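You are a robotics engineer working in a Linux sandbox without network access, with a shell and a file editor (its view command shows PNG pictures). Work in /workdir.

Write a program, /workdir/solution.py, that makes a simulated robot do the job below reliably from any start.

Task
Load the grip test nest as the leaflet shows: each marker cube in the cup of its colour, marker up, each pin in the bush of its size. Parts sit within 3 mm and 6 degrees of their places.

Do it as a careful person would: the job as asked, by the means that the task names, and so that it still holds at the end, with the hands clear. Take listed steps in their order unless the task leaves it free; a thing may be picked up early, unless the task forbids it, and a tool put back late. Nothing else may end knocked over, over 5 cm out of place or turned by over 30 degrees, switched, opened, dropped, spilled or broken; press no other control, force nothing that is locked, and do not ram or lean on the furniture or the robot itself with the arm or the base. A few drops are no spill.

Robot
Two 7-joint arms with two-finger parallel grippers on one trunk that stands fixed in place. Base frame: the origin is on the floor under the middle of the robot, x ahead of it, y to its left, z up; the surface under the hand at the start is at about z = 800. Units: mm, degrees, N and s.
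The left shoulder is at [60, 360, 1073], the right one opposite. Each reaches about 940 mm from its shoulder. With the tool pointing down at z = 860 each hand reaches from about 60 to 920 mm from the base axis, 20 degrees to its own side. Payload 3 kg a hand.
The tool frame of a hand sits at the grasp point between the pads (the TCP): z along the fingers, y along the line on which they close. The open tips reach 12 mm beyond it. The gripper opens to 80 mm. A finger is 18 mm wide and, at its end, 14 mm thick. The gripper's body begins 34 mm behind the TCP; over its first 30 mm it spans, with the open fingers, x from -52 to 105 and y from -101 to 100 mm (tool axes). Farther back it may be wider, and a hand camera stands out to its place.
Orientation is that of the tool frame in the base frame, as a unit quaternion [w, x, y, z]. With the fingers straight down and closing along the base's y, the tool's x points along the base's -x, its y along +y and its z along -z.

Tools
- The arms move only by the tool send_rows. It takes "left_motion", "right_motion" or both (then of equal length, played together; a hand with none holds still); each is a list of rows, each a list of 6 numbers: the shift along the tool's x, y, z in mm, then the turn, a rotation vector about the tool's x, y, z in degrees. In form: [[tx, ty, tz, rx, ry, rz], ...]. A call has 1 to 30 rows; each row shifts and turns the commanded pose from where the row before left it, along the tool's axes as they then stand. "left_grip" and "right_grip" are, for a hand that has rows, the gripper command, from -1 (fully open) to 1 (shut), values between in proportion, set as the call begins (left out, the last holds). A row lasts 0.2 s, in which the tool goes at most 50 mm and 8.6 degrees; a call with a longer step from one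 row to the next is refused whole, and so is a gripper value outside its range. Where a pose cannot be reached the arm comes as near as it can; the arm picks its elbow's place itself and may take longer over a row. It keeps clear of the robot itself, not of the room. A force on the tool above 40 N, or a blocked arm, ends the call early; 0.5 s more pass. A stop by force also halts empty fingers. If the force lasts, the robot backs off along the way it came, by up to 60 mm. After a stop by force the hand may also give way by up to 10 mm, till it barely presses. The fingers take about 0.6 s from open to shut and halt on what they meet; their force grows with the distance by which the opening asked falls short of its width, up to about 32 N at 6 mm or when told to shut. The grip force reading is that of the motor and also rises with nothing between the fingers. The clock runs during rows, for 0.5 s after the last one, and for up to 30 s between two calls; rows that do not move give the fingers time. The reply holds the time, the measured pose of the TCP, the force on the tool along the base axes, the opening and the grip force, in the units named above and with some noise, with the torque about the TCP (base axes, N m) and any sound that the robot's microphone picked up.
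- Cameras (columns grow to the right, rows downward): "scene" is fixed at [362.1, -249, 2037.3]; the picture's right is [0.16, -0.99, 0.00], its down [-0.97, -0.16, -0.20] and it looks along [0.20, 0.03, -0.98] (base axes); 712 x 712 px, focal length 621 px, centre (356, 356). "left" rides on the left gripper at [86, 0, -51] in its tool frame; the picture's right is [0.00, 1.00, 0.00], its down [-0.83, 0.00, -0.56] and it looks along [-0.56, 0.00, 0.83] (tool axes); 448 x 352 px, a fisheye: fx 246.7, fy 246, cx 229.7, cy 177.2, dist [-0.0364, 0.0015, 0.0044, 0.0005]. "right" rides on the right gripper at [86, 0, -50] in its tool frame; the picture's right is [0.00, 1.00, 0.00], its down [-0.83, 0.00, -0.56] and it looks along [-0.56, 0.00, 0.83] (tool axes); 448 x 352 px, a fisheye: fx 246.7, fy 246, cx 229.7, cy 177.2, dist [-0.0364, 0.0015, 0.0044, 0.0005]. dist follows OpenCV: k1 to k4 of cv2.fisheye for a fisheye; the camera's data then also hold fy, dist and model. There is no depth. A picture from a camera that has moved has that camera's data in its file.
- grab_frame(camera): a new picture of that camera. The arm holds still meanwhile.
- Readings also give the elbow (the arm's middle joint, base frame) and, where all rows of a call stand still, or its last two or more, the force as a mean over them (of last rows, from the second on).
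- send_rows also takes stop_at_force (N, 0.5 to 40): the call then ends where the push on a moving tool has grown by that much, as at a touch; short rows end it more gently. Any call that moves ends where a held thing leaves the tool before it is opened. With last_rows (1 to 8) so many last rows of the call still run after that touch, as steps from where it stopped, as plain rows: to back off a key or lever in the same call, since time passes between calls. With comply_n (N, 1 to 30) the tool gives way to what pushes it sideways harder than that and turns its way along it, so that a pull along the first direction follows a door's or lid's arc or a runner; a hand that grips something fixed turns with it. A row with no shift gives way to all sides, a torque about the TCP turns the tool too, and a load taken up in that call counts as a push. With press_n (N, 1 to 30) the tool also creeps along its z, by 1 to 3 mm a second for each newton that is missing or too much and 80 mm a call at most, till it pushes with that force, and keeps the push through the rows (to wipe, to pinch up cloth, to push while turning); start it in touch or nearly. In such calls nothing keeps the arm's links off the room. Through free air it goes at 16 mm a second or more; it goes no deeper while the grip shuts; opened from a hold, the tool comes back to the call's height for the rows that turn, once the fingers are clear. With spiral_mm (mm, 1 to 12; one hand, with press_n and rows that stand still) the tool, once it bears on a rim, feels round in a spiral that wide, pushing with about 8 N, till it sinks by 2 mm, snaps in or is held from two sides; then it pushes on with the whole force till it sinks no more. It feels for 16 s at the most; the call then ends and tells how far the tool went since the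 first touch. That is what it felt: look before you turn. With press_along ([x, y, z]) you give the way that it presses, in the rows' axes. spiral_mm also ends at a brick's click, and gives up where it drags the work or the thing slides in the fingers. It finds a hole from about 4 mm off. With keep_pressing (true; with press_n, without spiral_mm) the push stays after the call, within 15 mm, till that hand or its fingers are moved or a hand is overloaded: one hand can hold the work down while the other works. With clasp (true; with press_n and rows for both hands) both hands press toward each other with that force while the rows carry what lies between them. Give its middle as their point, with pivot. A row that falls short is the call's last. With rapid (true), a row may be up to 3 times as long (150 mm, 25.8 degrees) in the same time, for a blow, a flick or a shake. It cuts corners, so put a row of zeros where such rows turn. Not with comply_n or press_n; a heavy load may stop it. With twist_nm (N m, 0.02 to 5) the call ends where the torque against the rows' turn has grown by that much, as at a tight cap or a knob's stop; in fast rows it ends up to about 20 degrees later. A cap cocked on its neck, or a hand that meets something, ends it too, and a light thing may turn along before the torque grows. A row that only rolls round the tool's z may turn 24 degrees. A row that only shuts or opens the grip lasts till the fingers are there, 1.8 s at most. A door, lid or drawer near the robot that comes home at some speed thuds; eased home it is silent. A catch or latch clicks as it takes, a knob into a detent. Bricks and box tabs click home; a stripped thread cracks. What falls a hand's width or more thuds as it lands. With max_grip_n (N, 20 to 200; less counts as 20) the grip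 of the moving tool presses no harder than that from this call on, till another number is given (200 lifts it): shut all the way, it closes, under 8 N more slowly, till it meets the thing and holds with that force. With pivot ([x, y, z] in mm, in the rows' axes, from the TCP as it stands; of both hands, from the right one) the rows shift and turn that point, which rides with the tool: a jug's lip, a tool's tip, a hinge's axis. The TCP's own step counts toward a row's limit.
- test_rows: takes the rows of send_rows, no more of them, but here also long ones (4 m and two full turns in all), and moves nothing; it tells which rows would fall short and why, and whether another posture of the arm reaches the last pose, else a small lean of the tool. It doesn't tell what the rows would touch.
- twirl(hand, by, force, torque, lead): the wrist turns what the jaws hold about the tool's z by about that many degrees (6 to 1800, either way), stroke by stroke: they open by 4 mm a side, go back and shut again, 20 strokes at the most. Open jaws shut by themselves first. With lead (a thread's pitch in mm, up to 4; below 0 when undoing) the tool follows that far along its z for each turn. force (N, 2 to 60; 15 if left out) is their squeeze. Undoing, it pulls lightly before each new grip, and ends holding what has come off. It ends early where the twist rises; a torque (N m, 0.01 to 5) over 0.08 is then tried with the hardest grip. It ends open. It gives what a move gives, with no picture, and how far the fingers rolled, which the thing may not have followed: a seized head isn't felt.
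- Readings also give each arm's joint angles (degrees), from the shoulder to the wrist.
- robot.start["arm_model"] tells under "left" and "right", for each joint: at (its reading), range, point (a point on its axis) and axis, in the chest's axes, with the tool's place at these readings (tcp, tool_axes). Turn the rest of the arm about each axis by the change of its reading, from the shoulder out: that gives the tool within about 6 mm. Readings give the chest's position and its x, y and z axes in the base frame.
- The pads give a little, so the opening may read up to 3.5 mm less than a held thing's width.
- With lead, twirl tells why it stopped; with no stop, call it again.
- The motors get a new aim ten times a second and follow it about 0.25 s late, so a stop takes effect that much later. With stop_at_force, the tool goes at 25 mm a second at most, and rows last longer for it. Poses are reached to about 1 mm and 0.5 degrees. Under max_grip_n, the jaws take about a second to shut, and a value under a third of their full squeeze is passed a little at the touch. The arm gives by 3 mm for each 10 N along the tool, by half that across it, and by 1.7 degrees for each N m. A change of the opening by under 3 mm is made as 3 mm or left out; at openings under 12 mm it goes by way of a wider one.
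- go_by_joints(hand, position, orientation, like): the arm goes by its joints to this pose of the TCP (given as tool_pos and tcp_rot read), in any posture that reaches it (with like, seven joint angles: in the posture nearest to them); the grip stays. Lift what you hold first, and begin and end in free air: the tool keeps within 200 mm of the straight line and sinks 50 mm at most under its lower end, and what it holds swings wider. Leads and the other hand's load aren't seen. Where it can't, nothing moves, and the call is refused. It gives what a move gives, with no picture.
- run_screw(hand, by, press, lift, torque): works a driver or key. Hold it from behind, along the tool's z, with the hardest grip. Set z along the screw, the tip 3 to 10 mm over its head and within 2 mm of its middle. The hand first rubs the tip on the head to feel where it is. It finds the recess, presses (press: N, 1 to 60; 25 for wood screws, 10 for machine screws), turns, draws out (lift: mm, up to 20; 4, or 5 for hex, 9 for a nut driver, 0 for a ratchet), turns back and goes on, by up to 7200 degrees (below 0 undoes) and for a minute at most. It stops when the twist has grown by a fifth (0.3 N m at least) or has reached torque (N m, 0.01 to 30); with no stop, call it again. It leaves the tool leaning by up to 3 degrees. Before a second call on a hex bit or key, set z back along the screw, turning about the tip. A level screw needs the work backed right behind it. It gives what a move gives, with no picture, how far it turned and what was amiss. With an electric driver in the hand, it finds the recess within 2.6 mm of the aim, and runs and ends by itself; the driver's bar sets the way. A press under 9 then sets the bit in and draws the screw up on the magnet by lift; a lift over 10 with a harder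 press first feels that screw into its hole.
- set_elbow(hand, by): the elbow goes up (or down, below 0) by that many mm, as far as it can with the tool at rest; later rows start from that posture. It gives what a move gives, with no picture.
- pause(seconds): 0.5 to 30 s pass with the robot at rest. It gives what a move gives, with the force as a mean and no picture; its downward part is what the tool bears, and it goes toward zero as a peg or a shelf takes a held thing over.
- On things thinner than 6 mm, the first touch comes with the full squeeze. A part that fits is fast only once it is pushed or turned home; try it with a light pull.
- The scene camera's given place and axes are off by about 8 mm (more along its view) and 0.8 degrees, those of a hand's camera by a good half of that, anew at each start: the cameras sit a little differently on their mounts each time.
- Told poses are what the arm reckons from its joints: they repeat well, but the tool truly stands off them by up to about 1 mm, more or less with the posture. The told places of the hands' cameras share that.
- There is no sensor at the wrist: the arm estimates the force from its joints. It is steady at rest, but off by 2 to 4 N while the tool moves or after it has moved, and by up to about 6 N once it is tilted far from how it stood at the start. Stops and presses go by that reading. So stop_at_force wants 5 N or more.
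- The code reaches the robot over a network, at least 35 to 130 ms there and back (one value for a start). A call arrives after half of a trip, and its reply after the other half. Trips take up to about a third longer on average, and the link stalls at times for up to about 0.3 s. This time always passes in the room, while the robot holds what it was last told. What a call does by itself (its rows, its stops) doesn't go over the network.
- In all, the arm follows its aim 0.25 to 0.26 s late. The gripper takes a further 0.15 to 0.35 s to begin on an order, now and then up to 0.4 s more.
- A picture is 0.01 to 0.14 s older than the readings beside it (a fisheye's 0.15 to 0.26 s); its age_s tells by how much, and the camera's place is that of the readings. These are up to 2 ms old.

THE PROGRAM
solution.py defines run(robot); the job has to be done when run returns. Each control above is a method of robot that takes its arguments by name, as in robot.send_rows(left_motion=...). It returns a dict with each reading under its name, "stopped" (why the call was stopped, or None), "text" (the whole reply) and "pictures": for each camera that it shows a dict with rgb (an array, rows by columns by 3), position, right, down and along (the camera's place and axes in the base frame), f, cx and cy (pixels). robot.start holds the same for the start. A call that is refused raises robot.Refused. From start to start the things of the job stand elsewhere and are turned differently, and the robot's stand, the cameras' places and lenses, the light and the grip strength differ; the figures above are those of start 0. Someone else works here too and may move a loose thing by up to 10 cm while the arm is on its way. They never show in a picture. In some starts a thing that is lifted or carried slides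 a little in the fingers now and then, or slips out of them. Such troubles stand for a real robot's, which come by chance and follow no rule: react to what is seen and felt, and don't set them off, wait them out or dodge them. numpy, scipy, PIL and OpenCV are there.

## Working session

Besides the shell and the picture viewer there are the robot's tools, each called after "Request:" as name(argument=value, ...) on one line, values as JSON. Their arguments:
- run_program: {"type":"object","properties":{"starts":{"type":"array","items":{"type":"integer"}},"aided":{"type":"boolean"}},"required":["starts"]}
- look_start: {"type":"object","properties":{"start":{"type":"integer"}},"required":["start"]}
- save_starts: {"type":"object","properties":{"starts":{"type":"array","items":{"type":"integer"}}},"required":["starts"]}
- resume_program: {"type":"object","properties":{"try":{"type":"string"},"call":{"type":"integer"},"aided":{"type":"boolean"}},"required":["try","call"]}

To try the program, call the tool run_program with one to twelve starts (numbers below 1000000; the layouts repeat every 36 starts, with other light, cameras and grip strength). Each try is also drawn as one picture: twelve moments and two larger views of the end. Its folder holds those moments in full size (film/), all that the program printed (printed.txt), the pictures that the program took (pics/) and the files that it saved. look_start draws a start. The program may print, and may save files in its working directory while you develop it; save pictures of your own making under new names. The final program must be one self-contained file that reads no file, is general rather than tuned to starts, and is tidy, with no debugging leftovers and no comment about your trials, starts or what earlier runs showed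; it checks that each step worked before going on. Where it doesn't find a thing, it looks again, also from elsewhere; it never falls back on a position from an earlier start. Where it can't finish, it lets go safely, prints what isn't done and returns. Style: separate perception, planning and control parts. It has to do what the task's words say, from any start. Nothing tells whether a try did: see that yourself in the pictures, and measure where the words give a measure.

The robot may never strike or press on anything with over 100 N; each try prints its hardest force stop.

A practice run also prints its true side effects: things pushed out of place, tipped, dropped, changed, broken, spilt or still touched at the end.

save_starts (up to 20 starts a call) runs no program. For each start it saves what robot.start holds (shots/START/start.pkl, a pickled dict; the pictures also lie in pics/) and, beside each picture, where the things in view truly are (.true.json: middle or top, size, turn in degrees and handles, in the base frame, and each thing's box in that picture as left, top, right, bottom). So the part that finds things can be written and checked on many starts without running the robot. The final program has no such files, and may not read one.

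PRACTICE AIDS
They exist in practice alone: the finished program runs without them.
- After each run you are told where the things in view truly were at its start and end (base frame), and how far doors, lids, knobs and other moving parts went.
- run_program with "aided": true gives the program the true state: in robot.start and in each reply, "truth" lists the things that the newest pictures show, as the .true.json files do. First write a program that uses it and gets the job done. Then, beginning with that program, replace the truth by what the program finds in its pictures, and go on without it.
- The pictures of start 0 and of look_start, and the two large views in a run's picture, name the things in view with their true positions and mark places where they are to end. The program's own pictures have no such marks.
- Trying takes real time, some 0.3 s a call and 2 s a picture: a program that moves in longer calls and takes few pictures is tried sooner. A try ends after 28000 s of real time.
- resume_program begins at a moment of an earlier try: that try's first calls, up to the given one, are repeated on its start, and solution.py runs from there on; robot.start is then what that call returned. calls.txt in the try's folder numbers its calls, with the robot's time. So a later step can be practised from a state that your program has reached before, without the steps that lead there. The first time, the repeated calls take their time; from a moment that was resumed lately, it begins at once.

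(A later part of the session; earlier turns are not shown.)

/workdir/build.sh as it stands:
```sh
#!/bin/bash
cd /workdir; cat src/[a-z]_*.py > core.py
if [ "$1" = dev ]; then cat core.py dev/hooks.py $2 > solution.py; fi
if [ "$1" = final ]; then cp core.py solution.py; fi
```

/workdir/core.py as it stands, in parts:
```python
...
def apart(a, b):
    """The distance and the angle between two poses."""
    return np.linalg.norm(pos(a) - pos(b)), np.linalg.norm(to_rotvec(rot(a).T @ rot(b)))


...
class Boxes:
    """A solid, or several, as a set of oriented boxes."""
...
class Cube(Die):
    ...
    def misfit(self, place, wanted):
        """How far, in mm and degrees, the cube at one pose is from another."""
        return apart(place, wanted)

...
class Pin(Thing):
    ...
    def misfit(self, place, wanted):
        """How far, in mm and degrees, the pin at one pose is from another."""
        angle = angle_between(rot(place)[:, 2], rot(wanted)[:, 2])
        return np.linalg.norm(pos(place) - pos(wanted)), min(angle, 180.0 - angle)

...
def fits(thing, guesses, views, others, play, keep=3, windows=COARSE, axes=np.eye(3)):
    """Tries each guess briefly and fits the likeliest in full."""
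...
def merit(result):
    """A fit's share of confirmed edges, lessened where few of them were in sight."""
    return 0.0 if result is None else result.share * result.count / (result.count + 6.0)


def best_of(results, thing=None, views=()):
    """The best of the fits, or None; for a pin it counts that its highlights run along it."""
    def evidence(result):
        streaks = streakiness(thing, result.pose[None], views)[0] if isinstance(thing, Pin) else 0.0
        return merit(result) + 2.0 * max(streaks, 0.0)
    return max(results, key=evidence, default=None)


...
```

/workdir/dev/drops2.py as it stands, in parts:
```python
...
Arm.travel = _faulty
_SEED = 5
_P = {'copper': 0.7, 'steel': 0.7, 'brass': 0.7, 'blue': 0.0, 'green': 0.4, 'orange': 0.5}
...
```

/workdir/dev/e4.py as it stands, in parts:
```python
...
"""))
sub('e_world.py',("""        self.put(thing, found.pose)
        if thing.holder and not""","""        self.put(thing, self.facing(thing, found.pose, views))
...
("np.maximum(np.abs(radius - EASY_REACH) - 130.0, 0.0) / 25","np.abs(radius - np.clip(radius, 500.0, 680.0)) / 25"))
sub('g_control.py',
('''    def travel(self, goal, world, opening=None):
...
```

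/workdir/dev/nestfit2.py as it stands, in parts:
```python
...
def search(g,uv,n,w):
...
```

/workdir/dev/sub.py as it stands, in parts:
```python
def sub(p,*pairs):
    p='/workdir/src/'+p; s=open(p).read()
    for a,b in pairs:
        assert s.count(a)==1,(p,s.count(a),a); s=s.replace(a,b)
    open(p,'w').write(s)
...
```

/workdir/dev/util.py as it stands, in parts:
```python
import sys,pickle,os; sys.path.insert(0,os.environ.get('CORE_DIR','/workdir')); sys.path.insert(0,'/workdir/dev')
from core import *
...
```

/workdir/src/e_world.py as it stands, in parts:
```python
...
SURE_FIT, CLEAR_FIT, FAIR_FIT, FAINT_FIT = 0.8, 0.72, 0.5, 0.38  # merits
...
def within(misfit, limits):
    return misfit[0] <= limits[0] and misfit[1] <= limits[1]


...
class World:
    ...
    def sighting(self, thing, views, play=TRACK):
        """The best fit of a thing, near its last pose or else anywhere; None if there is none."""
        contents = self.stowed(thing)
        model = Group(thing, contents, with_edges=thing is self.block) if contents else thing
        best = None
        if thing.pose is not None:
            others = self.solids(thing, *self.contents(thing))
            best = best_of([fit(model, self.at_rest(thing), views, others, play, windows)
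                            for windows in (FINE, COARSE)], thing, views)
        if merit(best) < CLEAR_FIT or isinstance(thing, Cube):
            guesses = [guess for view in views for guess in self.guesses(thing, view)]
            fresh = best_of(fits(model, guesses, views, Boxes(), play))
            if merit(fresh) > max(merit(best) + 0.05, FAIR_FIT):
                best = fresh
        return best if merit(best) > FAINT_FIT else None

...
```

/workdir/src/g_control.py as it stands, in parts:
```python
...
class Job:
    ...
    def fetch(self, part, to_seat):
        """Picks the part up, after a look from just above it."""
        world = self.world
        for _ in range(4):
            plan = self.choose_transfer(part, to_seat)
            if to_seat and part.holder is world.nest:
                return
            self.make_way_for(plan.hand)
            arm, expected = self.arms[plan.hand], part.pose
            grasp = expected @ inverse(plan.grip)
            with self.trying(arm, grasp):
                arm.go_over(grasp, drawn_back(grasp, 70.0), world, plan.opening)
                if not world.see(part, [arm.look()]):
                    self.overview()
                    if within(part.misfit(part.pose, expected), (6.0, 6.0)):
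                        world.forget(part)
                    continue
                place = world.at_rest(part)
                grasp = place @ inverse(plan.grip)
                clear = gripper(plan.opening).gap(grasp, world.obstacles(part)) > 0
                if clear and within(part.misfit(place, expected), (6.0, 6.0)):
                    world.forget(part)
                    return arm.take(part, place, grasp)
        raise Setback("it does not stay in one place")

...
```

View /workdir/v/a.png

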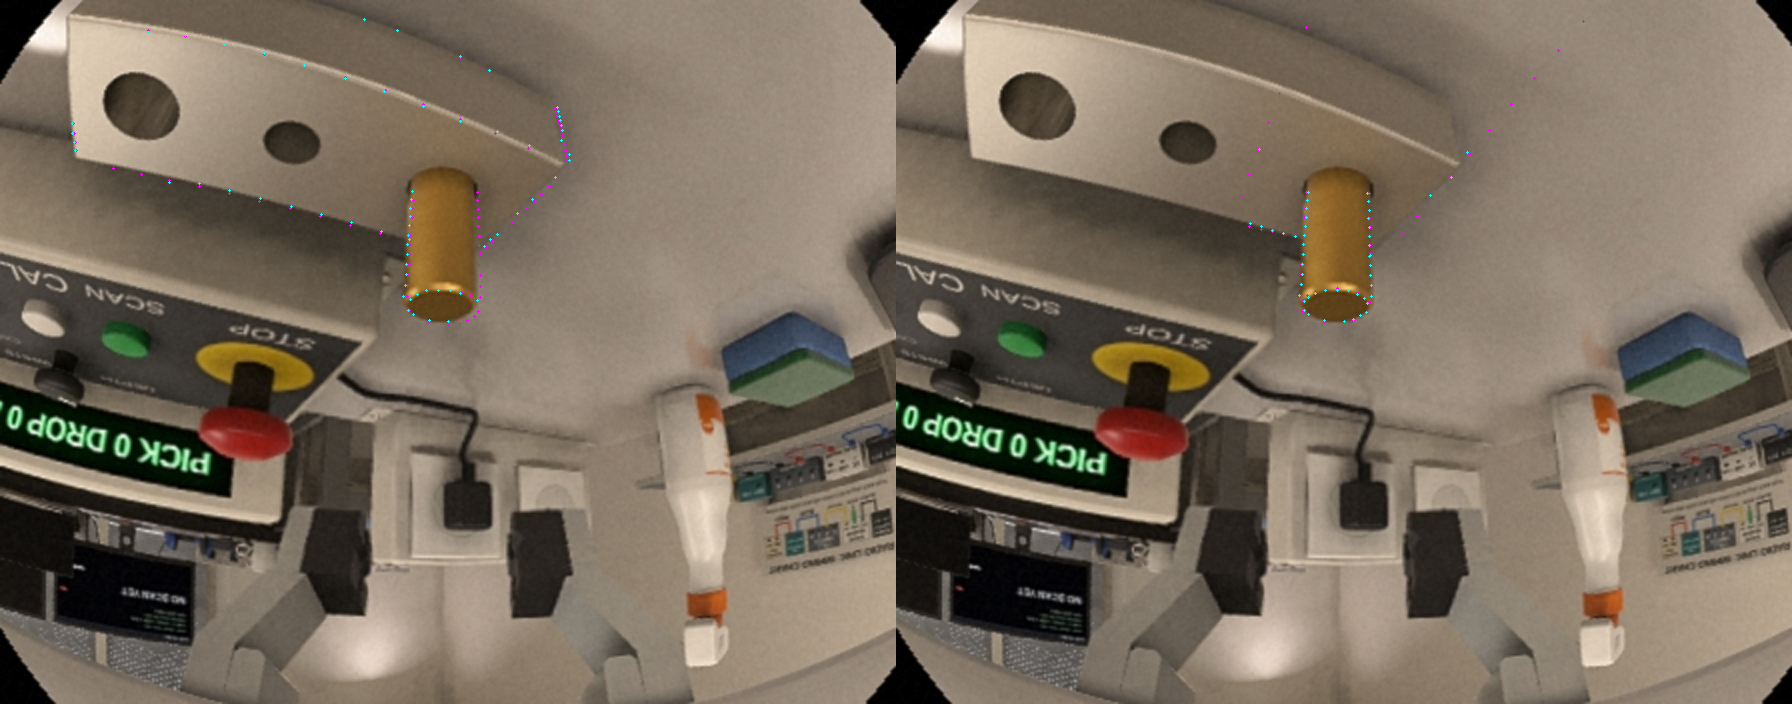

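```bash
cd /workdir && cat > /tmp/e.py <<'E'
import sys; sys.path.insert(0,'/workdir/dev')
from sub import *
sub('e_world.py',
('''            fresh = best_of(fits(model, guesses, views, Boxes(), play))
            if merit(fresh) > max(merit(best) + 0.05, FAIR_FIT):
''','''            edges_to_beat = best.count if merit(best) > FAIR_FIT else 0.0
            fresh = best_of([found for found in fits(model, guesses, views, Boxes(), play)
                             if found.count > edges_to_beat])
            if merit(fresh) > max(merit(best) + 0.05, FAIR_FIT):
'''))
sub('g_control.py',
('''if clear and within(part.misfit(place, expected), (6.0, 6.0)):''','''if clear and within(apart(place, expected), (6.0, 6.0)):'''))
E
python /tmp/e.py; sed -i 's/^_SEED = 5/_SEED = 6/' dev/drops2.py; ./build.sh dev dev/drops2.py; grep -h "sight" runs/02[0-2]_*/log.txt | python3 -c "
import sys,re,numpy as np
for l in sys.stdin:
    m=re.search(r' d \[(.*?)\]',l)
    if m:
        d=np.array(m.group(1).split(),float)
        if np.linalg.norm(d[:3])>8 or np.linalg.norm(d[3:])>8: print(l.rstrip()[:150])
"
```

```text
   sight nest 1 [ 694.36 -318.19  799.21] y-65.9 t0.0 m0.84 n336 d [-7.39  8.88 -0.8  -0.    0.   -0.  ] 0.2s
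   sight nest 1 [ 707.43 -316.05  798.86] y-66.2 t0.0 m0.87 n347 d [ 5.68 11.02 -1.15  0.   -0.   -0.26] 0.2s
   sight bench 3 [ 881.09 -654.15  800.  ] y-89.7 t0.0 m0.90 n136 d [-4.22 18.49 -0.   -0.    0.    0.21] 0.1s
   sight yellow 1 [733.68  76.15 822.76] y-101.1 t0.0 m0.92 n99 d [-1.12 17.36 -4.24  0.    0.   -1.05] 0.1s
   sight yellow 1 [730.36  76.92 827.2 ] y-101.0 t0.0 m0.80 n80 d [-4.45 18.13  0.2   0.    0.   -0.95] 0.1s
   sight yellow 1 [734.44  76.42 823.09] y-101.6 t0.0 m0.76 n83 d [-0.36 17.63 -3.91  0.   -0.   -1.53] 0.1s
   sight pin block 3 [729.72 258.66 799.99] y-127.2 t0.0 m0.81 n209 d [ 0.48 20.96 -0.01  0.   -0.   -0.29] 0.5s
   sight nest 1 [ 701.76 -327.05  800.01] y-66.0 t0.0 m0.95 n376 d [  1.88 -15.28   0.01  -0.01  -0.13  -0.08] 0.2s
   sight green 2 [ 594.97 -294.36  831.68] y-140.4 t0.0 m0.78 n133 d [  0.25  -0.44  -0.39  -0.54  -0.18 -89.36] 0.3s
   sight nest 1 [ 667.62 -367.62  799.58] y-93.9 t0.0 m0.91 n361 d [13.57 -2.89 -0.43 -0.    0.    1.91] 0.2s
   sight nest 1 [ 667.72 -366.27  800.43] y-94.1 t0.0 m0.87 n346 d [13.67 -1.53  0.42 -0.01  0.    1.67] 0.1s
   sight nest 1 [ 667.51 -364.85  799.43] y-93.9 t0.0 m0.95 n376 d [13.46 -0.11 -0.58 -0.01 -0.    1.83] 0.2s
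   sight bench 3 [ 838.03 -706.05  800.  ] y-89.2 t0.0 m0.93 n139 d [21.44  2.92 -0.   -0.    0.    1.54] 0.2s
   sight yellow 1 [723.97 -10.55 819.89] y-102.4 t0.0 m0.86 n93 d [  9.16 -10.7   -7.12  -0.    -0.    -0.73] 0.1s
   sight yellow 1 [727.04  -8.09 823.09] y-102.1 t0.0 m0.78 n71 d [12.23 -8.23 -3.92 -0.   -0.   -0.46] 0.1s
   sight yellow 1 [733.41  -1.29 817.97] y-102.4 t0.0 m0.78 n85 d [18.61 -1.44 -9.04 -0.   -0.   -0.82] 0.1s
   sight pin block 3 [755.97 217.75 799.98] y-91.1 t0.0 m0.70 n180 d [ 4.83 -8.86 -0.02 -0.   -0.    0.91] 0.4s
   sight nest 1 [ 654.04 -364.75  800.01] y-95.8 t0.0 m0.92 n362 d [-12.35   1.73   0.02   0.07  -0.05  -1.57] 0.2s
   sight pin block 1 [755.33 219.2  800.  ] y-90.9 t0.0 m0.83 n178 d [ 4.19 -7.4   0.   -0.   -0.    1.13] 0.1s
   sight yellow 1 [ 710.65 -311.13  847.46] y-154.4 t2.4 m0.92 n66 d [  0.22  -0.76   1.38  -1.09  -2.85 -88.95] 0.1s
   sight nest 1 [ 644.4  -338.6   806.63] y-61.7 t0.0 m0.90 n358 d [-4.65  5.38  6.62 -0.01  0.   -0.64] 0.2s
   sight nest 1 [ 644.47 -342.51  806.99] y-61.8 t0.0 m0.89 n351 d [-4.58  1.46  6.99 -0.   -0.   -0.78] 0.1s
   sight yellow 1 [ 498.29 -176.47  819.46] y19.6 t0.1 m0.94 n93 d [ -1.71   3.53   0.46 -30.38  84.61  -0.29] 0.1s
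   sight nest 1 [ 633.8  -336.14  802.4 ] y-75.6 t0.0 m0.92 n366 d [-11.89  -6.82   2.41  -0.01   0.     0.22] 0.2s
   sight nest 1 [ 636.81 -339.58  802.18] y-75.7 t0.0 m0.88 n351 d [ -8.88 -10.26   2.19  -0.01   0.     0.09] 0.2s
   sight nest 1 [ 641.29 -338.66  801.79] y-75.7 t0.0 m0.95 n377 d [-4.4  -9.34  1.8  -0.   -0.01  0.09] 0.2s
   sight bench 3 [ 834.41 -709.24  800.  ] y-90.0 t0.0 m0.93 n140 d [-4.71 -9.73  0.   -0.    0.   -0.2 ] 0.1s
   sight nest 1 [ 645.69 -329.33  799.99] y-75.8 t0.0 m0.98 n388 d [ 7.1   5.29  0.02  0.12 -0.03  0.1 ] 0.2s
   sight pin block 1 [779.84  78.41 800.  ] y-87.0 t0.0 m0.89 n211 d [-8.15 -2.89  0.   -0.    0.    0.09] 0.1s
   sight red 1 [ 680.32 -102.98  818.78] y-150.2 t0.1 m0.94 n91 d [  0.32  -2.98  -0.22   0.1   -0.03 -90.19] 0.1s
   sight nest 1 [ 690.82 -261.68  800.89] y-107.8 t0.0 m0.90 n360 d [-19.98  -7.41   0.89  -0.     0.01  -0.87] 0.6s
   sight nest 1 [ 695.99 -264.98  800.72] y-108.0 t0.0 m0.91 n360 d [-14.81 -10.71   0.72  -0.     0.    -0.97] 0.6s
   sight nest 1 [ 701.95 -263.37  800.63] y-108.0 t0.0 m0.95 n377 d [-8.85 -9.1   0.64 -0.    0.   -0.98] 0.2s
   sight bench 3 [ 883.72 -556.73  800.  ] y-89.7 t0.0 m0.92 n138 d [-16.26  -7.69  -0.    -0.     0.    -0.42] 0.1s
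   sight yellow 1 [642.09 158.45 831.91] y-76.1 t0.0 m0.83 n75 d [-11.     0.02   4.92   0.     0.    -0.77] 0.1s
   sight yellow 1 [641.98 157.53 831.46] y-76.9 t0.0 m0.82 n82 d [-11.1   -0.9    4.47   0.     0.    -1.62] 0.1s
   sight yellow 1 [643.67 157.69 829.65] y-76.7 t0.0 m0.92 n87 d [-9.42 -0.74  2.66  0.    0.   -1.38] 0.1s
   sight nest 1 [ 710.8  -254.27  799.99] y-107.0 t0.0 m0.97 n382 d [13.72  3.73 -0.02  0.   -0.09  0.73] 0.2s
   sight nest 1 [ 673.56 -240.18  802.9 ] y-107.0 t0.0 m0.87 n344 d [13.41 -3.91  2.9   0.   -0.01  0.47] 0.7s
   sight nest 1 [ 674.71 -238.29  802.25] y-107.0 t0.0 m0.89 n344 d [14.56 -2.02  2.25  0.   -0.    0.49] 0.6s
   sight nest 1 [ 674.04 -237.01  802.11] y-107.1 t0.0 m0.93 n365 d [13.89 -0.74  2.11  0.01 -0.    0.4 ] 0.6s
   sight bench 3 [ 883.29 -605.74  800.  ] y-89.9 t0.0 m0.88 n129 d [16.36 -2.02 -0.    0.    0.    0.39] 0.1s
   sight yellow 1 [633.72  86.16 826.27] y-108.6 t0.0 m0.80 n87 d [12.28 -9.45 -0.72 -0.   -0.   -0.48] 0.1s
   sight yellow 1 [633.8   92.13 830.8 ] y-108.8 t0.0 m0.92 n83 d [12.36 -3.48  3.8   0.   -0.   -0.67] 0.1s
   sight yellow 1 [636.21  96.53 827.79] y-109.2 t0.0 m0.75 n82 d [14.77  0.93  0.79  0.   -0.   -1.15] 0.1s
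   sight pin block 3 [821.9  258.99 799.99] y-117.6 t0.0 m0.92 n352 d [ 9.25  0.23 -0.01  0.   -0.    0.77] 0.3s
   sight nest 1 [ 660.16 -236.27  800.  ] y-107.5 t0.0 m0.97 n382 d [-12.41   2.32  -0.05   0.    -0.01  -0.48] 0.2s
   sight blue 2 [ 650.66 -228.76  867.17] y-60.4 t22.0 m0.90 n155 d [  0.31  -1.58   5.46 -18.37 -11.18   0.29] 0.3s
   sight nest 1 [ 633.28 -336.2   802.19] y-75.6 t0.0 m0.92 n366 d [-12.42  -6.88   2.2   -0.     0.     0.25] 0.2s
   sight nest 1 [ 636.61 -339.67  802.34] y-75.7 t0.0 m0.89 n353 d [ -9.09 -10.36   2.35  -0.01   0.     0.07] 0.2s
   sight nest 1 [ 641.34 -338.6   801.43] y-75.7 t0.0 m0.95 n377 d [-4.36 -9.28  1.44 -0.   -0.01  0.1 ] 0.2s
   sight bench 3 [ 833.56 -709.71  800.  ] y-90.1 t0.0 m0.94 n141 d [ -5.56 -10.2    0.    -0.     0.    -0.24] 0.1s
   sight nest 1 [ 645.69 -329.33  799.99] y-75.8 t0.0 m0.98 n388 d [ 7.3   5.09 -0.01  0.12 -0.05  0.23] 0.2s
   sight pin block 1 [739.55 114.11 798.55] y-170.5 t0.0 m0.71 n46 d [-40.64  35.76   0.08  -0.06   0.22 -82.71] 1.0s
   sight pin block 1 [747.27  98.4  800.13] y-147.0 t0.1 m0.56 n35 d [  7.71 -15.71   1.58  -0.02   0.01  23.54] 1.5s
   sight nest 1 [ 673.52 -240.36  802.67] y-107.0 t0.0 m0.85 n337 d [13.37 -4.09  2.67  0.   -0.01  0.48] 0.7s
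   sight nest 1 [ 674.81 -238.43  802.49] y-107.0 t0.0 m0.88 n343 d [14.66 -2.17  2.49  0.   -0.    0.47] 0.6s
   sight nest 1 [ 674.26 -236.51  802.32] y-107.1 t0.0 m0.94 n366 d [14.11 -0.24  2.33  0.01 -0.    0.41] 0.6s
   sight bench 3 [ 882.88 -604.64  800.  ] y-90.0 t0.0 m0.88 n131 d [15.95 -0.92 -0.    0.    0.    0.32] 0.1s
   sight yellow 1 [633.64  86.27 826.6 ] y-108.6 t0.0 m0.78 n85 d [12.19 -9.34 -0.39 -0.   -0.   -0.47] 0.1s
   sight yellow 1 [633.84  92.14 830.65] y-108.5 t0.0 m0.91 n90 d [12.4  -3.46  3.66  0.   -0.   -0.45] 0.1s
   sight yellow 1 [636.45  97.1  827.06] y-109.2 t0.0 m0.76 n83 d [15.01  1.49  0.06  0.   -0.   -1.11] 0.1s
   sight pin block 3 [820.88 258.17 799.97] y-117.9 t0.0 m0.93 n369 d [ 8.49 -0.48 -0.03  0.   -0.    0.52] 0.2s
   sight nest 1 [ 660.16 -236.27  800.  ] y-107.5 t0.0 m0.96 n381 d [-12.15   1.87   0.01  -0.03  -0.02  -0.57] 0.2s
   sight nest 1 [ 715.12 -215.73  798.33] y-91.8 t0.0 m0.90 n357 d [-11.57 -23.92  -1.67  -0.    -0.     0.22] 0.7s
   sight nest 1 [ 716.16 -213.99  798.47] y-91.9 t0.0 m0.89 n354 d [-10.54 -22.18  -1.53  -0.     0.     0.09] 0.6s
   sight nest 1 [ 715.5  -212.75  798.82] y-91.9 t0.0 m0.94 n376 d [-11.2  -20.94  -1.18   0.     0.     0.03] 0.6s
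   sight yellow 1 [758.67 155.08 829.74] y-108.3 t0.0 m0.77 n84 d [-16.37 -21.66   2.73  -0.     0.    -0.41] 0.1s
   sight yellow 1 [757.06 154.52 832.38] y-107.6 t0.0 m0.82 n82 d [-17.99 -22.23   5.38  -0.     0.     0.28] 0.1s
   sight yellow 1 [762.17 153.9  829.05] y-108.9 t0.0 m0.77 n84 d [-12.87 -22.85   2.04  -0.     0.    -1.04] 0.1s
   sight pin block 3 [845.47 369.14 799.97] y-82.9 t0.0 m0.88 n319 d [-17.06 -22.96  -0.03  -0.    -0.    -0.36] 0.8s
   sight nest 1 [ 726.7 -191.8  800. ] y-92.0 t0.0 m0.95 n376 d [12.5  22.15 -0.01 -0.01 -0.1  -0.65] 1.4s
   sight bench 1 [ 884.9  -556.29  800.  ] y-89.8 t0.0 m0.92 n72 d [ -9.28 -23.85   0.    -0.    -0.     0.46] 0.2s
```

Request:
run_program(starts=[1,12,25])

```text
start 1: the program ran to its end; ended at 1111 s after 607 calls; force stops 0; side effects: none; picture: runs/023_start1/film.png
truly, at the start (base frame, mm): grip test nest middle [709.0, -395.0, 827.0], turned -106.0 degrees; blue marker cube middle [757.0, -845.0, 819.0], turned -93.0 degrees; green marker cube middle [650.0, -46.0, 827.0], turned -96.0 degrees; orange marker cube middle [715.0, -52.0, 827.0], turned -96.0 degrees; red marker cube middle [656.0, 20.0, 827.0], turned -97.0 degrees; yellow marker cube middle [722.0, 13.0, 827.0], turned -97.0 degrees; copper pin middle [765.0, 120.0, 836.0], turned -54.0 degrees; steel pin middle [741.0, 154.0, 836.0], turned -54.0 degrees; brass pin middle [716.0, 188.0, 836.0], turned -54.0 degrees; blank sheet middle [692.0, -378.0, 800.0], its own corners [[543.0, -273.0, 800.0], [543.0, -483.0, 800.0], [840.0, -483.0, 800.0], [840.0, -273.0, 800.0]], 100% lying open; chequered calibration board middle [605.0, 185.0, 807.0], turned -86.0 degrees; parts scale tare button middle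 [564.0, 335.0, 819.0], slid to -0.0 (shut 0.0, open 2.0); drop area sheet middle [687.0, -651.0, 800.0], its own corners [[538.0, -546.0, 800.0], [538.0, -756.0, 800.0], [835.0, -756.0, 800.0], [835.0, -546.0, 800.0]], 100% lying open; pin block middle [741.0, 154.0, 815.0], turned -54.0 degrees; parts scale middle [650.0, 390.0, 809.0], turned -90.0 degrees; cube rack middle [682.0, -49.0, 811.0], turned -96.0 degrees
truly, at the end (base frame, mm): grip test nest middle [710.0, -395.0, 827.0], turned -105.0 degrees; blue marker cube middle [685.0, -388.0, 861.0], turned -60.0 degrees; green marker cube middle [641.0, -313.0, 831.0], turned -90.0 degrees; orange marker cube middle [611.0, -431.0, 831.0], turned -135.0 degrees; red marker cube middle [728.0, -463.0, 845.0], turned -105.0 degrees; yellow marker cube middle [760.0, -346.0, 845.0], turned -75.0 degrees; copper pin middle [824.0, -363.0, 838.0], turned -30.0 degrees; steel pin middle [809.0, -421.0, 838.0], turned -60.0 degrees; brass pin middle [793.0, -480.0, 838.0], turned -62.0 degrees
truly, parts that move: parts scale tare button slides from 0 (shut) to 2 (open) mm: -0 at the start, -0 to -0 on the way, -0 at the end; console power switch turns from -12 (shut) to 12 (open) degrees: 12 at the start, 12 to 12 on the way, 12 at the end; scan button slides from 0 (shut) to 3 (open) mm: -0 at the start, -0 to -0 on the way, -0 at the end; calibrate button slides from 0 (shut) to 3 (open) mm: -0 at the start, -0 to -0 on the way, -0 at the end; clear button slides from 0 (shut) to 3 (open) mm: -0 at the start, -0 to -0 on the way, -0 at the end; red stop button slides from 0 (shut) to 8 (open) mm: 0 at the start, 0 to 0 on the way, 0 at the end; camera dial turns from -45 (shut) to 45 (open) degrees: -45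 at the start, -45 to -45 on the way, -45 at the end; clamp wheel turns from 0 (shut) to 360 (open) degrees: 350 at the start, 350 to 350 on the way, 350 at the end
red: it slipped out of the fingers
red: the fingers did not close on it squarely
green: it slipped out of the fingers
green: making room by taking out red
green: it slipped out of the fingers
orange: it slipped out of the fingers
brass: it slipped out of the fingers
All parts are in the nest.

start 12: the program ran to its end; ended at 1855 s after 1039 calls; force stops 0; side effects: none; picture: runs/023_start12/film.png
truly, at the start (base frame, mm): grip test nest middle [628.0, -393.0, 827.0], turned -109.0 degrees; blue marker cube middle [707.0, -845.0, 819.0], turned -93.0 degrees; green marker cube middle [609.0, -59.0, 827.0], turned -88.0 degrees; orange marker cube middle [675.0, -56.0, 827.0], turned -88.0 degrees; red marker cube middle [606.0, 7.0, 827.0], turned -89.0 degrees; yellow marker cube middle [672.0, 10.0, 827.0], turned -89.0 degrees; copper pin middle [732.0, 145.0, 836.0], turned -112.0 degrees; steel pin middle [747.0, 184.0, 836.0], turned -112.0 degrees; brass pin middle [763.0, 223.0, 836.0], turned -112.0 degrees; chequered calibration board middle [555.0, 185.0, 807.0], turned -86.0 degrees; cube rack middle [642.0, -58.0, 811.0], turned -88.0 degrees; blank sheet middle [642.0, -378.0, 800.0], its own corners [[494.0, -273.0, 800.0], [494.0, -483.0, 800.0], [790.0, -483.0, 800.0], [790.0, -273.0, 800.0]], 100% lying open; parts scale tare button middle [514.0, 335.0, 819.0], slid to -0.0 (shut 0.0, open 2.0); pin block middle [747.0, 184.0, 815.0], turned -112.0 degrees; parts scale middle [600.0, 390.0, 809.0], turned -90.0 degrees; red stop button middle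 [885.0, 95.0, 870.0], slid to 0.0 (shut 0.0, open 8.0)
truly, at the end (base frame, mm): grip test nest middle [630.0, -384.0, 827.0], turned -105.0 degrees; blue marker cube middle [606.0, -378.0, 861.0], turned -60.0 degrees; green marker cube middle [562.0, -303.0, 831.0], turned -90.0 degrees; orange marker cube middle [532.0, -421.0, 831.0], turned -135.0 degrees; red marker cube middle [648.0, -452.0, 845.0], turned -105.0 degrees; yellow marker cube middle [679.0, -333.0, 845.0], turned -75.0 degrees; copper pin middle [745.0, -351.0, 838.0], turned -109.0 degrees; steel pin middle [730.0, -410.0, 838.0], turned -50.0 degrees; brass pin middle [714.0, -468.0, 838.0], turned 11.0 degrees; drop area sheet middle [633.0, -655.0, 800.0], its own corners [[482.0, -554.0, 800.0], [488.0, -764.0, 800.0], [784.0, -756.0, 800.0], [778.0, -546.0, 800.0]], 100% lying open
truly, parts that move: parts scale tare button slides from 0 (shut) to 2 (open) mm: -0 at the start, -0 to -0 on the way, -0 at the end; red stop button slides from 0 (shut) to 8 (open) mm: 0 at the start, 0 to 0 on the way, 0 at the end; scan button slides from 0 (shut) to 3 (open) mm: -0 at the start, -0 to -0 on the way, -0 at the end; clamp wheel turns from 0 (shut) to 360 (open) degrees: 350 at the start, 350 to 350 on the way, 350 at the end; console power switch turns from -12 (shut) to 12 (open) degrees: 12 at the start, 12 to 12 on the way, 12 at the end; clear button slides from 0 (shut) to 3 (open) mm: -0 at the start, -0 to -0 on the way, -0 at the end; calibrate button slides from 0 (shut) to 3 (open) mm: -0 at the start, -0 to -0 on the way, -0 at the end; camera dial turns from -45 (shut) to 45 (open) degrees: -45 at the start, -45 to -45 on the way, -45 at the end
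blue: it slipped out of the fingers
red: it slipped out of the fingers
orange: it slipped out of the fingers
orange: it did not come to rest at the height of its place
copper: it slipped out of the fingers
blue: it slipped out of the fingers
blue: it slipped out of the fingers
yellow: it slipped out of the fingers
green: it slipped out of the fingers
green: it slipped out of the fingers
copper: it slipped out of the fingers
steel: it slipped out of the fingers
brass: it slipped out of the fingers
brass: it slipped out of the fingers
brass: it slipped out of the fingers
All parts are in the nest.

start 25: the program ran to its end; ended at 2886 s after 1301 calls; force stops 0; side effects: none; picture: runs/023_start25/film.png
truly, at the start (base frame, mm): grip test nest middle [603.0, -403.0, 827.0], turned -111.0 degrees; blue marker cube middle [707.0, -895.0, 819.0], turned -93.0 degrees; green marker cube middle [607.0, -87.0, 827.0], turned -107.0 degrees; orange marker cube middle [670.0, -107.0, 827.0], turned -107.0 degrees; red marker cube middle [627.0, -24.0, 827.0], turned -108.0 degrees; yellow marker cube middle [690.0, -44.0, 827.0], turned -108.0 degrees; copper pin middle [770.0, 146.0, 836.0], turned -87.0 degrees; steel pin middle [768.0, 188.0, 836.0], turned -87.0 degrees; brass pin middle [765.0, 230.0, 836.0], turned -87.0 degrees; chequered calibration board middle [555.0, 135.0, 807.0], turned -86.0 degrees; parts scale tare button middle [514.0, 285.0, 819.0], slid to -0.0 (shut 0.0, open 2.0); blank sheet middle [642.0, -428.0, 800.0], its own corners [[493.0, -323.0, 800.0], [493.0, -533.0, 800.0], [790.0, -533.0, 800.0], [790.0, -323.0, 800.0]], 100% lying open; pin block middle [768.0, 188.0, 815.0], turned -87.0 degrees; parts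 scale middle [600.0, 340.0, 809.0], turned -90.0 degrees; cube rack middle [639.0, -97.0, 811.0], turned -107.0 degrees; red stop button middle [885.0, 45.0, 870.0], slid to 0.0 (shut 0.0, open 8.0)
truly, at the end (base frame, mm): grip test nest middle [604.0, -401.0, 827.0], turned -112.0 degrees; blue marker cube middle [580.0, -391.0, 861.0], turned -67.0 degrees; green marker cube middle [547.0, -312.0, 831.0], turned -97.0 degrees; orange marker cube middle [502.0, -426.0, 831.0], turned -141.0 degrees; red marker cube middle [614.0, -471.0, 845.0], turned -112.0 degrees; yellow marker cube middle [660.0, -357.0, 845.0], turned -82.0 degrees; copper pin middle [722.0, -383.0, 838.0], turned 27.0 degrees; steel pin middle [768.0, 188.0, 836.0], turned -87.0 degrees; brass pin middle [765.0, 230.0, 836.0], turned -87.0 degrees; drop area sheet middle [636.0, -704.0, 800.0], its own corners [[486.0, -602.0, 800.0], [489.0, -811.0, 800.0], [786.0, -806.0, 800.0], [783.0, -597.0, 800.0]], 100% lying open; clamp wheel middle [633.0, -899.0, 722.0], turned to 350.0 degrees (shut 0.0, open 360.0); marker sheet middle [838.0, -755.0, 800.0], its own corners [[789.0, -703.0, 800.0], [789.0, -807.0, 800.0], [887.0, -807.0, 800.0], [887.0, -703.0, 800.0]], 100% lying open; pick area sheet middle [742.0, -966.0, 800.0], its own corners [[601.0, -852.0, 800.0], [587.0, -1061.0, 800.0], [884.0, -1081.0, 801.0], [898.0, -871.0, 800.0]], 100% lying open; blank sheet middle [642.0, -427.0, 800.0], its own corners [[494.0, -322.0, 800.0], [493.0, -532.0, 800.0], [790.0, -533.0, 800.0], [791.0, -323.0, 800.0]], 100% lying open
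truly, parts that move: parts scale tare button slides from 0 (shut) to 2 (open) mm: -0 at the start, -0 to -0 on the way, -0 at the end; red stop button slides from 0 (shut) to 8 (open) mm: 0 at the start, 0 to 0 on the way, 0 at the end; clamp wheel turns from 0 (shut) to 360 (open) degrees: 350 at the start, 350 to 350 on the way, 350 at the end; console power switch turns from -12 (shut) to 12 (open) degrees: 12 at the start, 12 to 12 on the way, 12 at the end; clear button slides from 0 (shut) to 3 (open) mm: -0 at the start, -0 to -0 on the way, -0 at the end; calibrate button slides from 0 (shut) to 3 (open) mm: -0 at the start, -0 to -0 on the way, -0 at the end; scan button slides from 0 (shut) to 3 (open) mm: -0 at the start, -0 to -0 on the way, -0 at the end; camera dial turns from -45 (shut) to 45 (open) degrees: -45 at the start, -45 to -45 on the way, -45 at the end
green: it slipped out of the fingers
green: it did not come to rest at the height of its place
green: it did not come to rest at the height of its place
orange: it slipped out of the fingers
copper: it slipped out of the fingers
steel: it was not found
steel: it was not found
steel: making room by taking out copper, orange, green, red
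steel: the fingers did not close on it squarely
steel: the fingers did not close on it squarely
steel: the fingers did not close on it squarely
steel: it was not found
 "solution.py", line 2220, in fetch
    plan = self.choose_transfer(part, to_seat)
  File "solution.py", line 2210, in choose_transfer
    self.find(part)
    ~~~~~~~~~^^^^^^
  File "solution.py", line 2179, in find
    if any(self.search_at(part, spot) for spot in leads[:2]):
       ~~~^^^^^^^^^^^^^^^^^^^^^^^^^^^^^^^^^^^^^^^^^^^^^^^^^^
  File "solution.py", line 2179, in <genexpr>
    if any(self.search_at(part, spot) for spot in leads[:2]):
           ~~~~~~~~~~~~~~^^^^^^^^^^^^
  File "solution.py", line 2168, in search_at
    views = self.look_round(spot)
  File "solution.py", line 2135, in look_round
    self.arms[hand].travel(vantage, self.world, opening=80.0)
    ~~~~~~~~~~~~~~~~~~~~~~^^^^^^^^^^^^^^^^^^^^^^^^^^^^^^^^^^^
  File "solution.py", line 2466, in _faulty
    return _travel(self, goal, world, opening, onward)
  File "solution.py", line 1997, in travel
    if self.reaches([*path, *onward]):
       ~~~~~~~~~~~~^^^^^^^^^^^^^^^^^^
  File "solution.py", line 1980, in reaches
    return "fall short" not in self.call("test_rows", **{f"{self.hand}_motion": rows})["text"]
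                               ~~~~~~~~~^^^^^^^^^^^^^^^^^^^^^^^^^^^^^^^^^^^^^^^^^^^^^^
  File "solution.py", line 1938, in call
    return getattr(self.robot, control)(**arguments)
           ~~~~~~~^^^^^^^^^^^^^^^^^^^^^
  File "solution.py", line 2472, in _capped
    if len(s.calls) > 1300: raise RuntimeError('too long')
                            ^^^^^^^^^^^^^^^^^^^^^^^^^^^^^^
RuntimeError: too long
```

```bash
cd /workdir && ./build.sh final && wc -l solution.py && ls runs | tail -8 && grep -n -E "pin block|sight steel|DISCOVER steel|LEADS" runs/023_start25/log.txt | cut -c1-220 | head -80
```

```text
2375 solution.py
021_start26
021_start4
022_start17
022_start4
022_start8
023_start1
023_start12
023_start25
7:   sight pin block 1 none  0.2s
28:   sight pin block 1 none  0.0s
31:   sight pin block 1 none  0.0s
34:   sight pin block 1 none  0.0s
37:   sight pin block 1 none  0.0s
40:   sight pin block 1 none  0.0s
43:   sight pin block 1 [763.21 184.63 795.92] y-87.1 t0.0 m0.79 n158  0.1s
80:   sight pin block 3 [763.39 188.04 799.99] y-86.7 t0.0 m0.78 n155 d [ 0.18  3.42  4.08 -0.   -0.    0.42] 0.3s
90:   sight pin block 1 none  0.2s
98:   sight pin block 1 none  0.3s
132:   sight pin block 1 none  0.3s
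167:   sight pin block 1 none  0.3s
201:   sight pin block 1 none  0.3s
224:   sight pin block 1 none  0.3s
247:   sight pin block 1 none  0.3s
248:   LEADS [[655.0, -422.0], [545.0, -313.0], [674.0, -400.0], [502.0, -435.0], [607.0, -86.0], [656.0, -293.0], [633.0, -280.0], [588.0, -295.0]]
340:   sight pin block 1 none  0.3s
362:   sight pin block 1 none  0.3s
363:   LEADS [[541.0, -56.0], [559.0, -16.0], [670.0, -106.0], [653.0, -111.0], [664.0, -164.0], [531.0, -163.0], [747.0, 129.0], [800.0, 119.0]]
407:   sight pin block 1 none  0.3s
412:   sight pin block 1 [767.96 188.86 799.75] y-86.9 t0.3 m0.60 n97 d [ 4.57  0.81 -0.25 -0.32  0.07 -0.25] 0.2s
432:   sight pin block 1 none  1.3s
463:   sight pin block 1 [ 639.57 -425.81  800.  ] y-113.8 t0.0 m0.53 n87 d [-128.39 -614.67    0.25    0.3    -0.15  -26.91] 1.5s
464:   LEADS [[677.0, -295.0], [721.0, -383.0], [623.0, -464.0], [499.0, -437.0], [694.0, -342.0], [659.0, -152.0], [577.0, -294.0], [781.0, -160.0]]
472:   sight pin block 3 none  4.3s
522:   sight pin block 1 [ 661.76 -359.77  800.  ] y70.3 t0.0 m0.55 n83 d [  22.19   66.04   -0.      0.     -0.   -175.91] 1.5s
528:   sight pin block 1 [ 662.01 -359.84  800.  ] y69.9 t0.0 m0.61 n54 d [ 0.25 -0.07  0.    0.    0.   -0.38] 1.3s
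529:   LEADS [[662.0, -360.0], [699.0, -438.0], [642.0, -447.0], [751.0, -351.0], [551.0, -295.0], [697.0, -895.0], [717.0, -314.0], [494.0, -432.0]]
537:   sight pin block 3 none  6.5s
538:   DISCOVER steel [ 661.76 -359.77  818.  ] 3 False  None 18.5s
546:   sight pin block 3 none  6.4s
547:   DISCOVER steel [ 699.07 -437.99  818.  ] 3 False  None 17.9s
555:   sight pin block 3 none  5.7s
556:   DISCOVER steel [ 641.69 -447.14  818.  ] 3 False  None 17.0s
564:   sight pin block 3 none  5.7s
565:   DISCOVER steel [ 751.34 -351.42  818.  ] 3 False  None 16.6s
573:   DISCOVER steel [ 551.21 -295.1   818.  ] 3 False  None 10.9s
580:   DISCOVER steel [ 696.51 -895.19  818.  ] 3 False  None 11.9s
588:   sight pin block 3 none  5.1s
589:   DISCOVER steel [ 716.88 -314.07  818.  ] 3 False  None 16.5s
597:   DISCOVER steel [ 494.07 -431.84  818.  ] 3 False  None 11.8s
624:   sight pin block 1 [ 662.31 -358.68  800.  ] y67.4 t0.0 m0.55 n51 d [ 0.56  1.09  0.    0.    0.   -2.87] 1.3s
625:   LEADS [[693.0, -336.0], [621.0, -260.0], [662.0, -360.0], [655.0, -154.0], [543.0, -349.0], [789.0, -261.0], [699.0, -440.0], [773.0, -151.0]]
633:   sight pin block 3 none  5.0s
634:   DISCOVER steel [ 692.62 -335.59  818.  ] 3 False  None 16.8s
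643:   sight pin block 3 [767.44 184.85 799.99] y-87.3 t0.0 m0.88 n100 d [ 105.68  544.62   -0.01    0.     -0.   -157.56] 4.4s
644:   DISCOVER steel [ 620.7  -259.96  818.  ] 3 False  None 16.4s
652:   DISCOVER steel [ 661.76 -359.77  818.  ] 3 False  None 11.3s
660:   DISCOVER steel [ 655.   -154.24  818.  ] 3 False  None 11.8s
668:   DISCOVER steel [ 543.08 -348.88  818.  ] 3 False  None 12.8s
675:   DISCOVER steel [ 789.38 -260.6   818.  ] 3 False  None 10.5s
683:   DISCOVER steel [ 699.23 -439.58  818.  ] 3 False  None 11.5s
691:   DISCOVER steel [ 772.96 -150.58  818.  ] 3 False  None 10.8s
719:   sight pin block 1 [ 661.21 -358.27  800.  ] y71.1 t0.0 m0.57 n36 d [-106.23 -543.11    0.01   -0.      0.    158.36] 1.5s
720:   LEADS [[579.0, -298.0], [568.0, -443.0], [501.0, -436.0], [599.0, -126.0], [691.0, -342.0], [662.0, -360.0], [933.0, -99.0], [503.0, -178.0]]
728:   DISCOVER steel [ 579.38 -297.53  818.  ] 3 False  None 11.8s
736:   sight pin block 3 none  6.7s
737:   DISCOVER steel [ 567.97 -442.71  818.  ] 3 False  None 19.0s
745:   DISCOVER steel [ 501.23 -436.39  818.  ] 3 False  None 11.8s
753:   DISCOVER steel [ 598.92 -125.65  818.  ] 3 False  None 11.0s
761:   sight pin block 3 none  7.3s
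762:   DISCOVER steel [ 691.4  -341.82  818.  ] 3 True [ 671.82 -366.57  839.91] y70.9 t23.6 m0.54 None 18.8s
769:   sight pin block 1 [ 659.95 -357.85  800.  ] y71.9 t0.0 m0.60 n37 d [-1.25  0.42  0.    0.    0.    0.8 ] 1.2s
775:   sight pin block 1 [ 659.94 -358.27  800.  ] y71.7 t0.0 m0.62 n57 d [-1.27 -0.01  0.    0.    0.    0.63] 1.4s
776:   LEADS [[672.0, -367.0], [698.0, -438.0], [495.0, -411.0], [624.0, -75.0], [667.0, -48.0], [642.0, -447.0], [752.0, -348.0], [914.0, -110.0]]
784:   sight pin block 3 [956.37  42.45 800.  ] y-64.9 t0.0 m0.52 n32 d [ 295.16  400.72    0.      0.     -0.   -136.01] 6.4s
785:   DISCOVER steel [ 671.82 -366.57  818.  ] 3 False  None 18.3s
793:   DISCOVER steel [ 698.49 -438.49  818.  ] 3 False  None 12.4s
801:   DISCOVER steel [ 494.64 -411.27  818.  ] 3 False  None 11.3s
809:   DISCOVER steel [623.9  -74.67 818.  ] 3 False  None 10.6s
817:   DISCOVER steel [667.14 -48.09 818.  ] 3 False  None 11.3s
825:   DISCOVER steel [ 641.54 -447.42  818.  ] 3 False  None 10.6s
833:   DISCOVER steel [ 752.   -348.06  818.  ] 3 False  None 10.6s
840:   DISCOVER steel [ 913.75 -109.72  818.  ] 3 True [ 937.7  -106.06  888.68] y-21.6 t77.3 m0.50 None 10.7s
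848:   sight pin block 1 [ 662.12 -359.12  800.  ] y69.8 t0.0 m0.55 n71 d [-294.25 -401.57   -0.     -0.      0.    134.69] 1.4s
849:   LEADS [[938.0, -106.0], [956.0, 42.0], [948.0, -79.0], [865.0, -99.0], [830.0, -212.0], [1047.0, 11.0], [775.0, -276.0], [812.0, 56.0]]
856:   DISCOVER steel [ 937.7  -106.06  818.  ] 3 True [939.15 -87.53 926.25] y179.2 t90.0 m0.55 None 11.6s
861:   sight steel 1 none  0.0s
869:   sight pin block 1 none  1.3s
874:   sight pin block 1 [ 683.58 -364.27  800.  ] y42.1 t0.0 m0.53 n53 d [-272.79 -406.73    0.     -0.      0.    107.09] 1.3s
```

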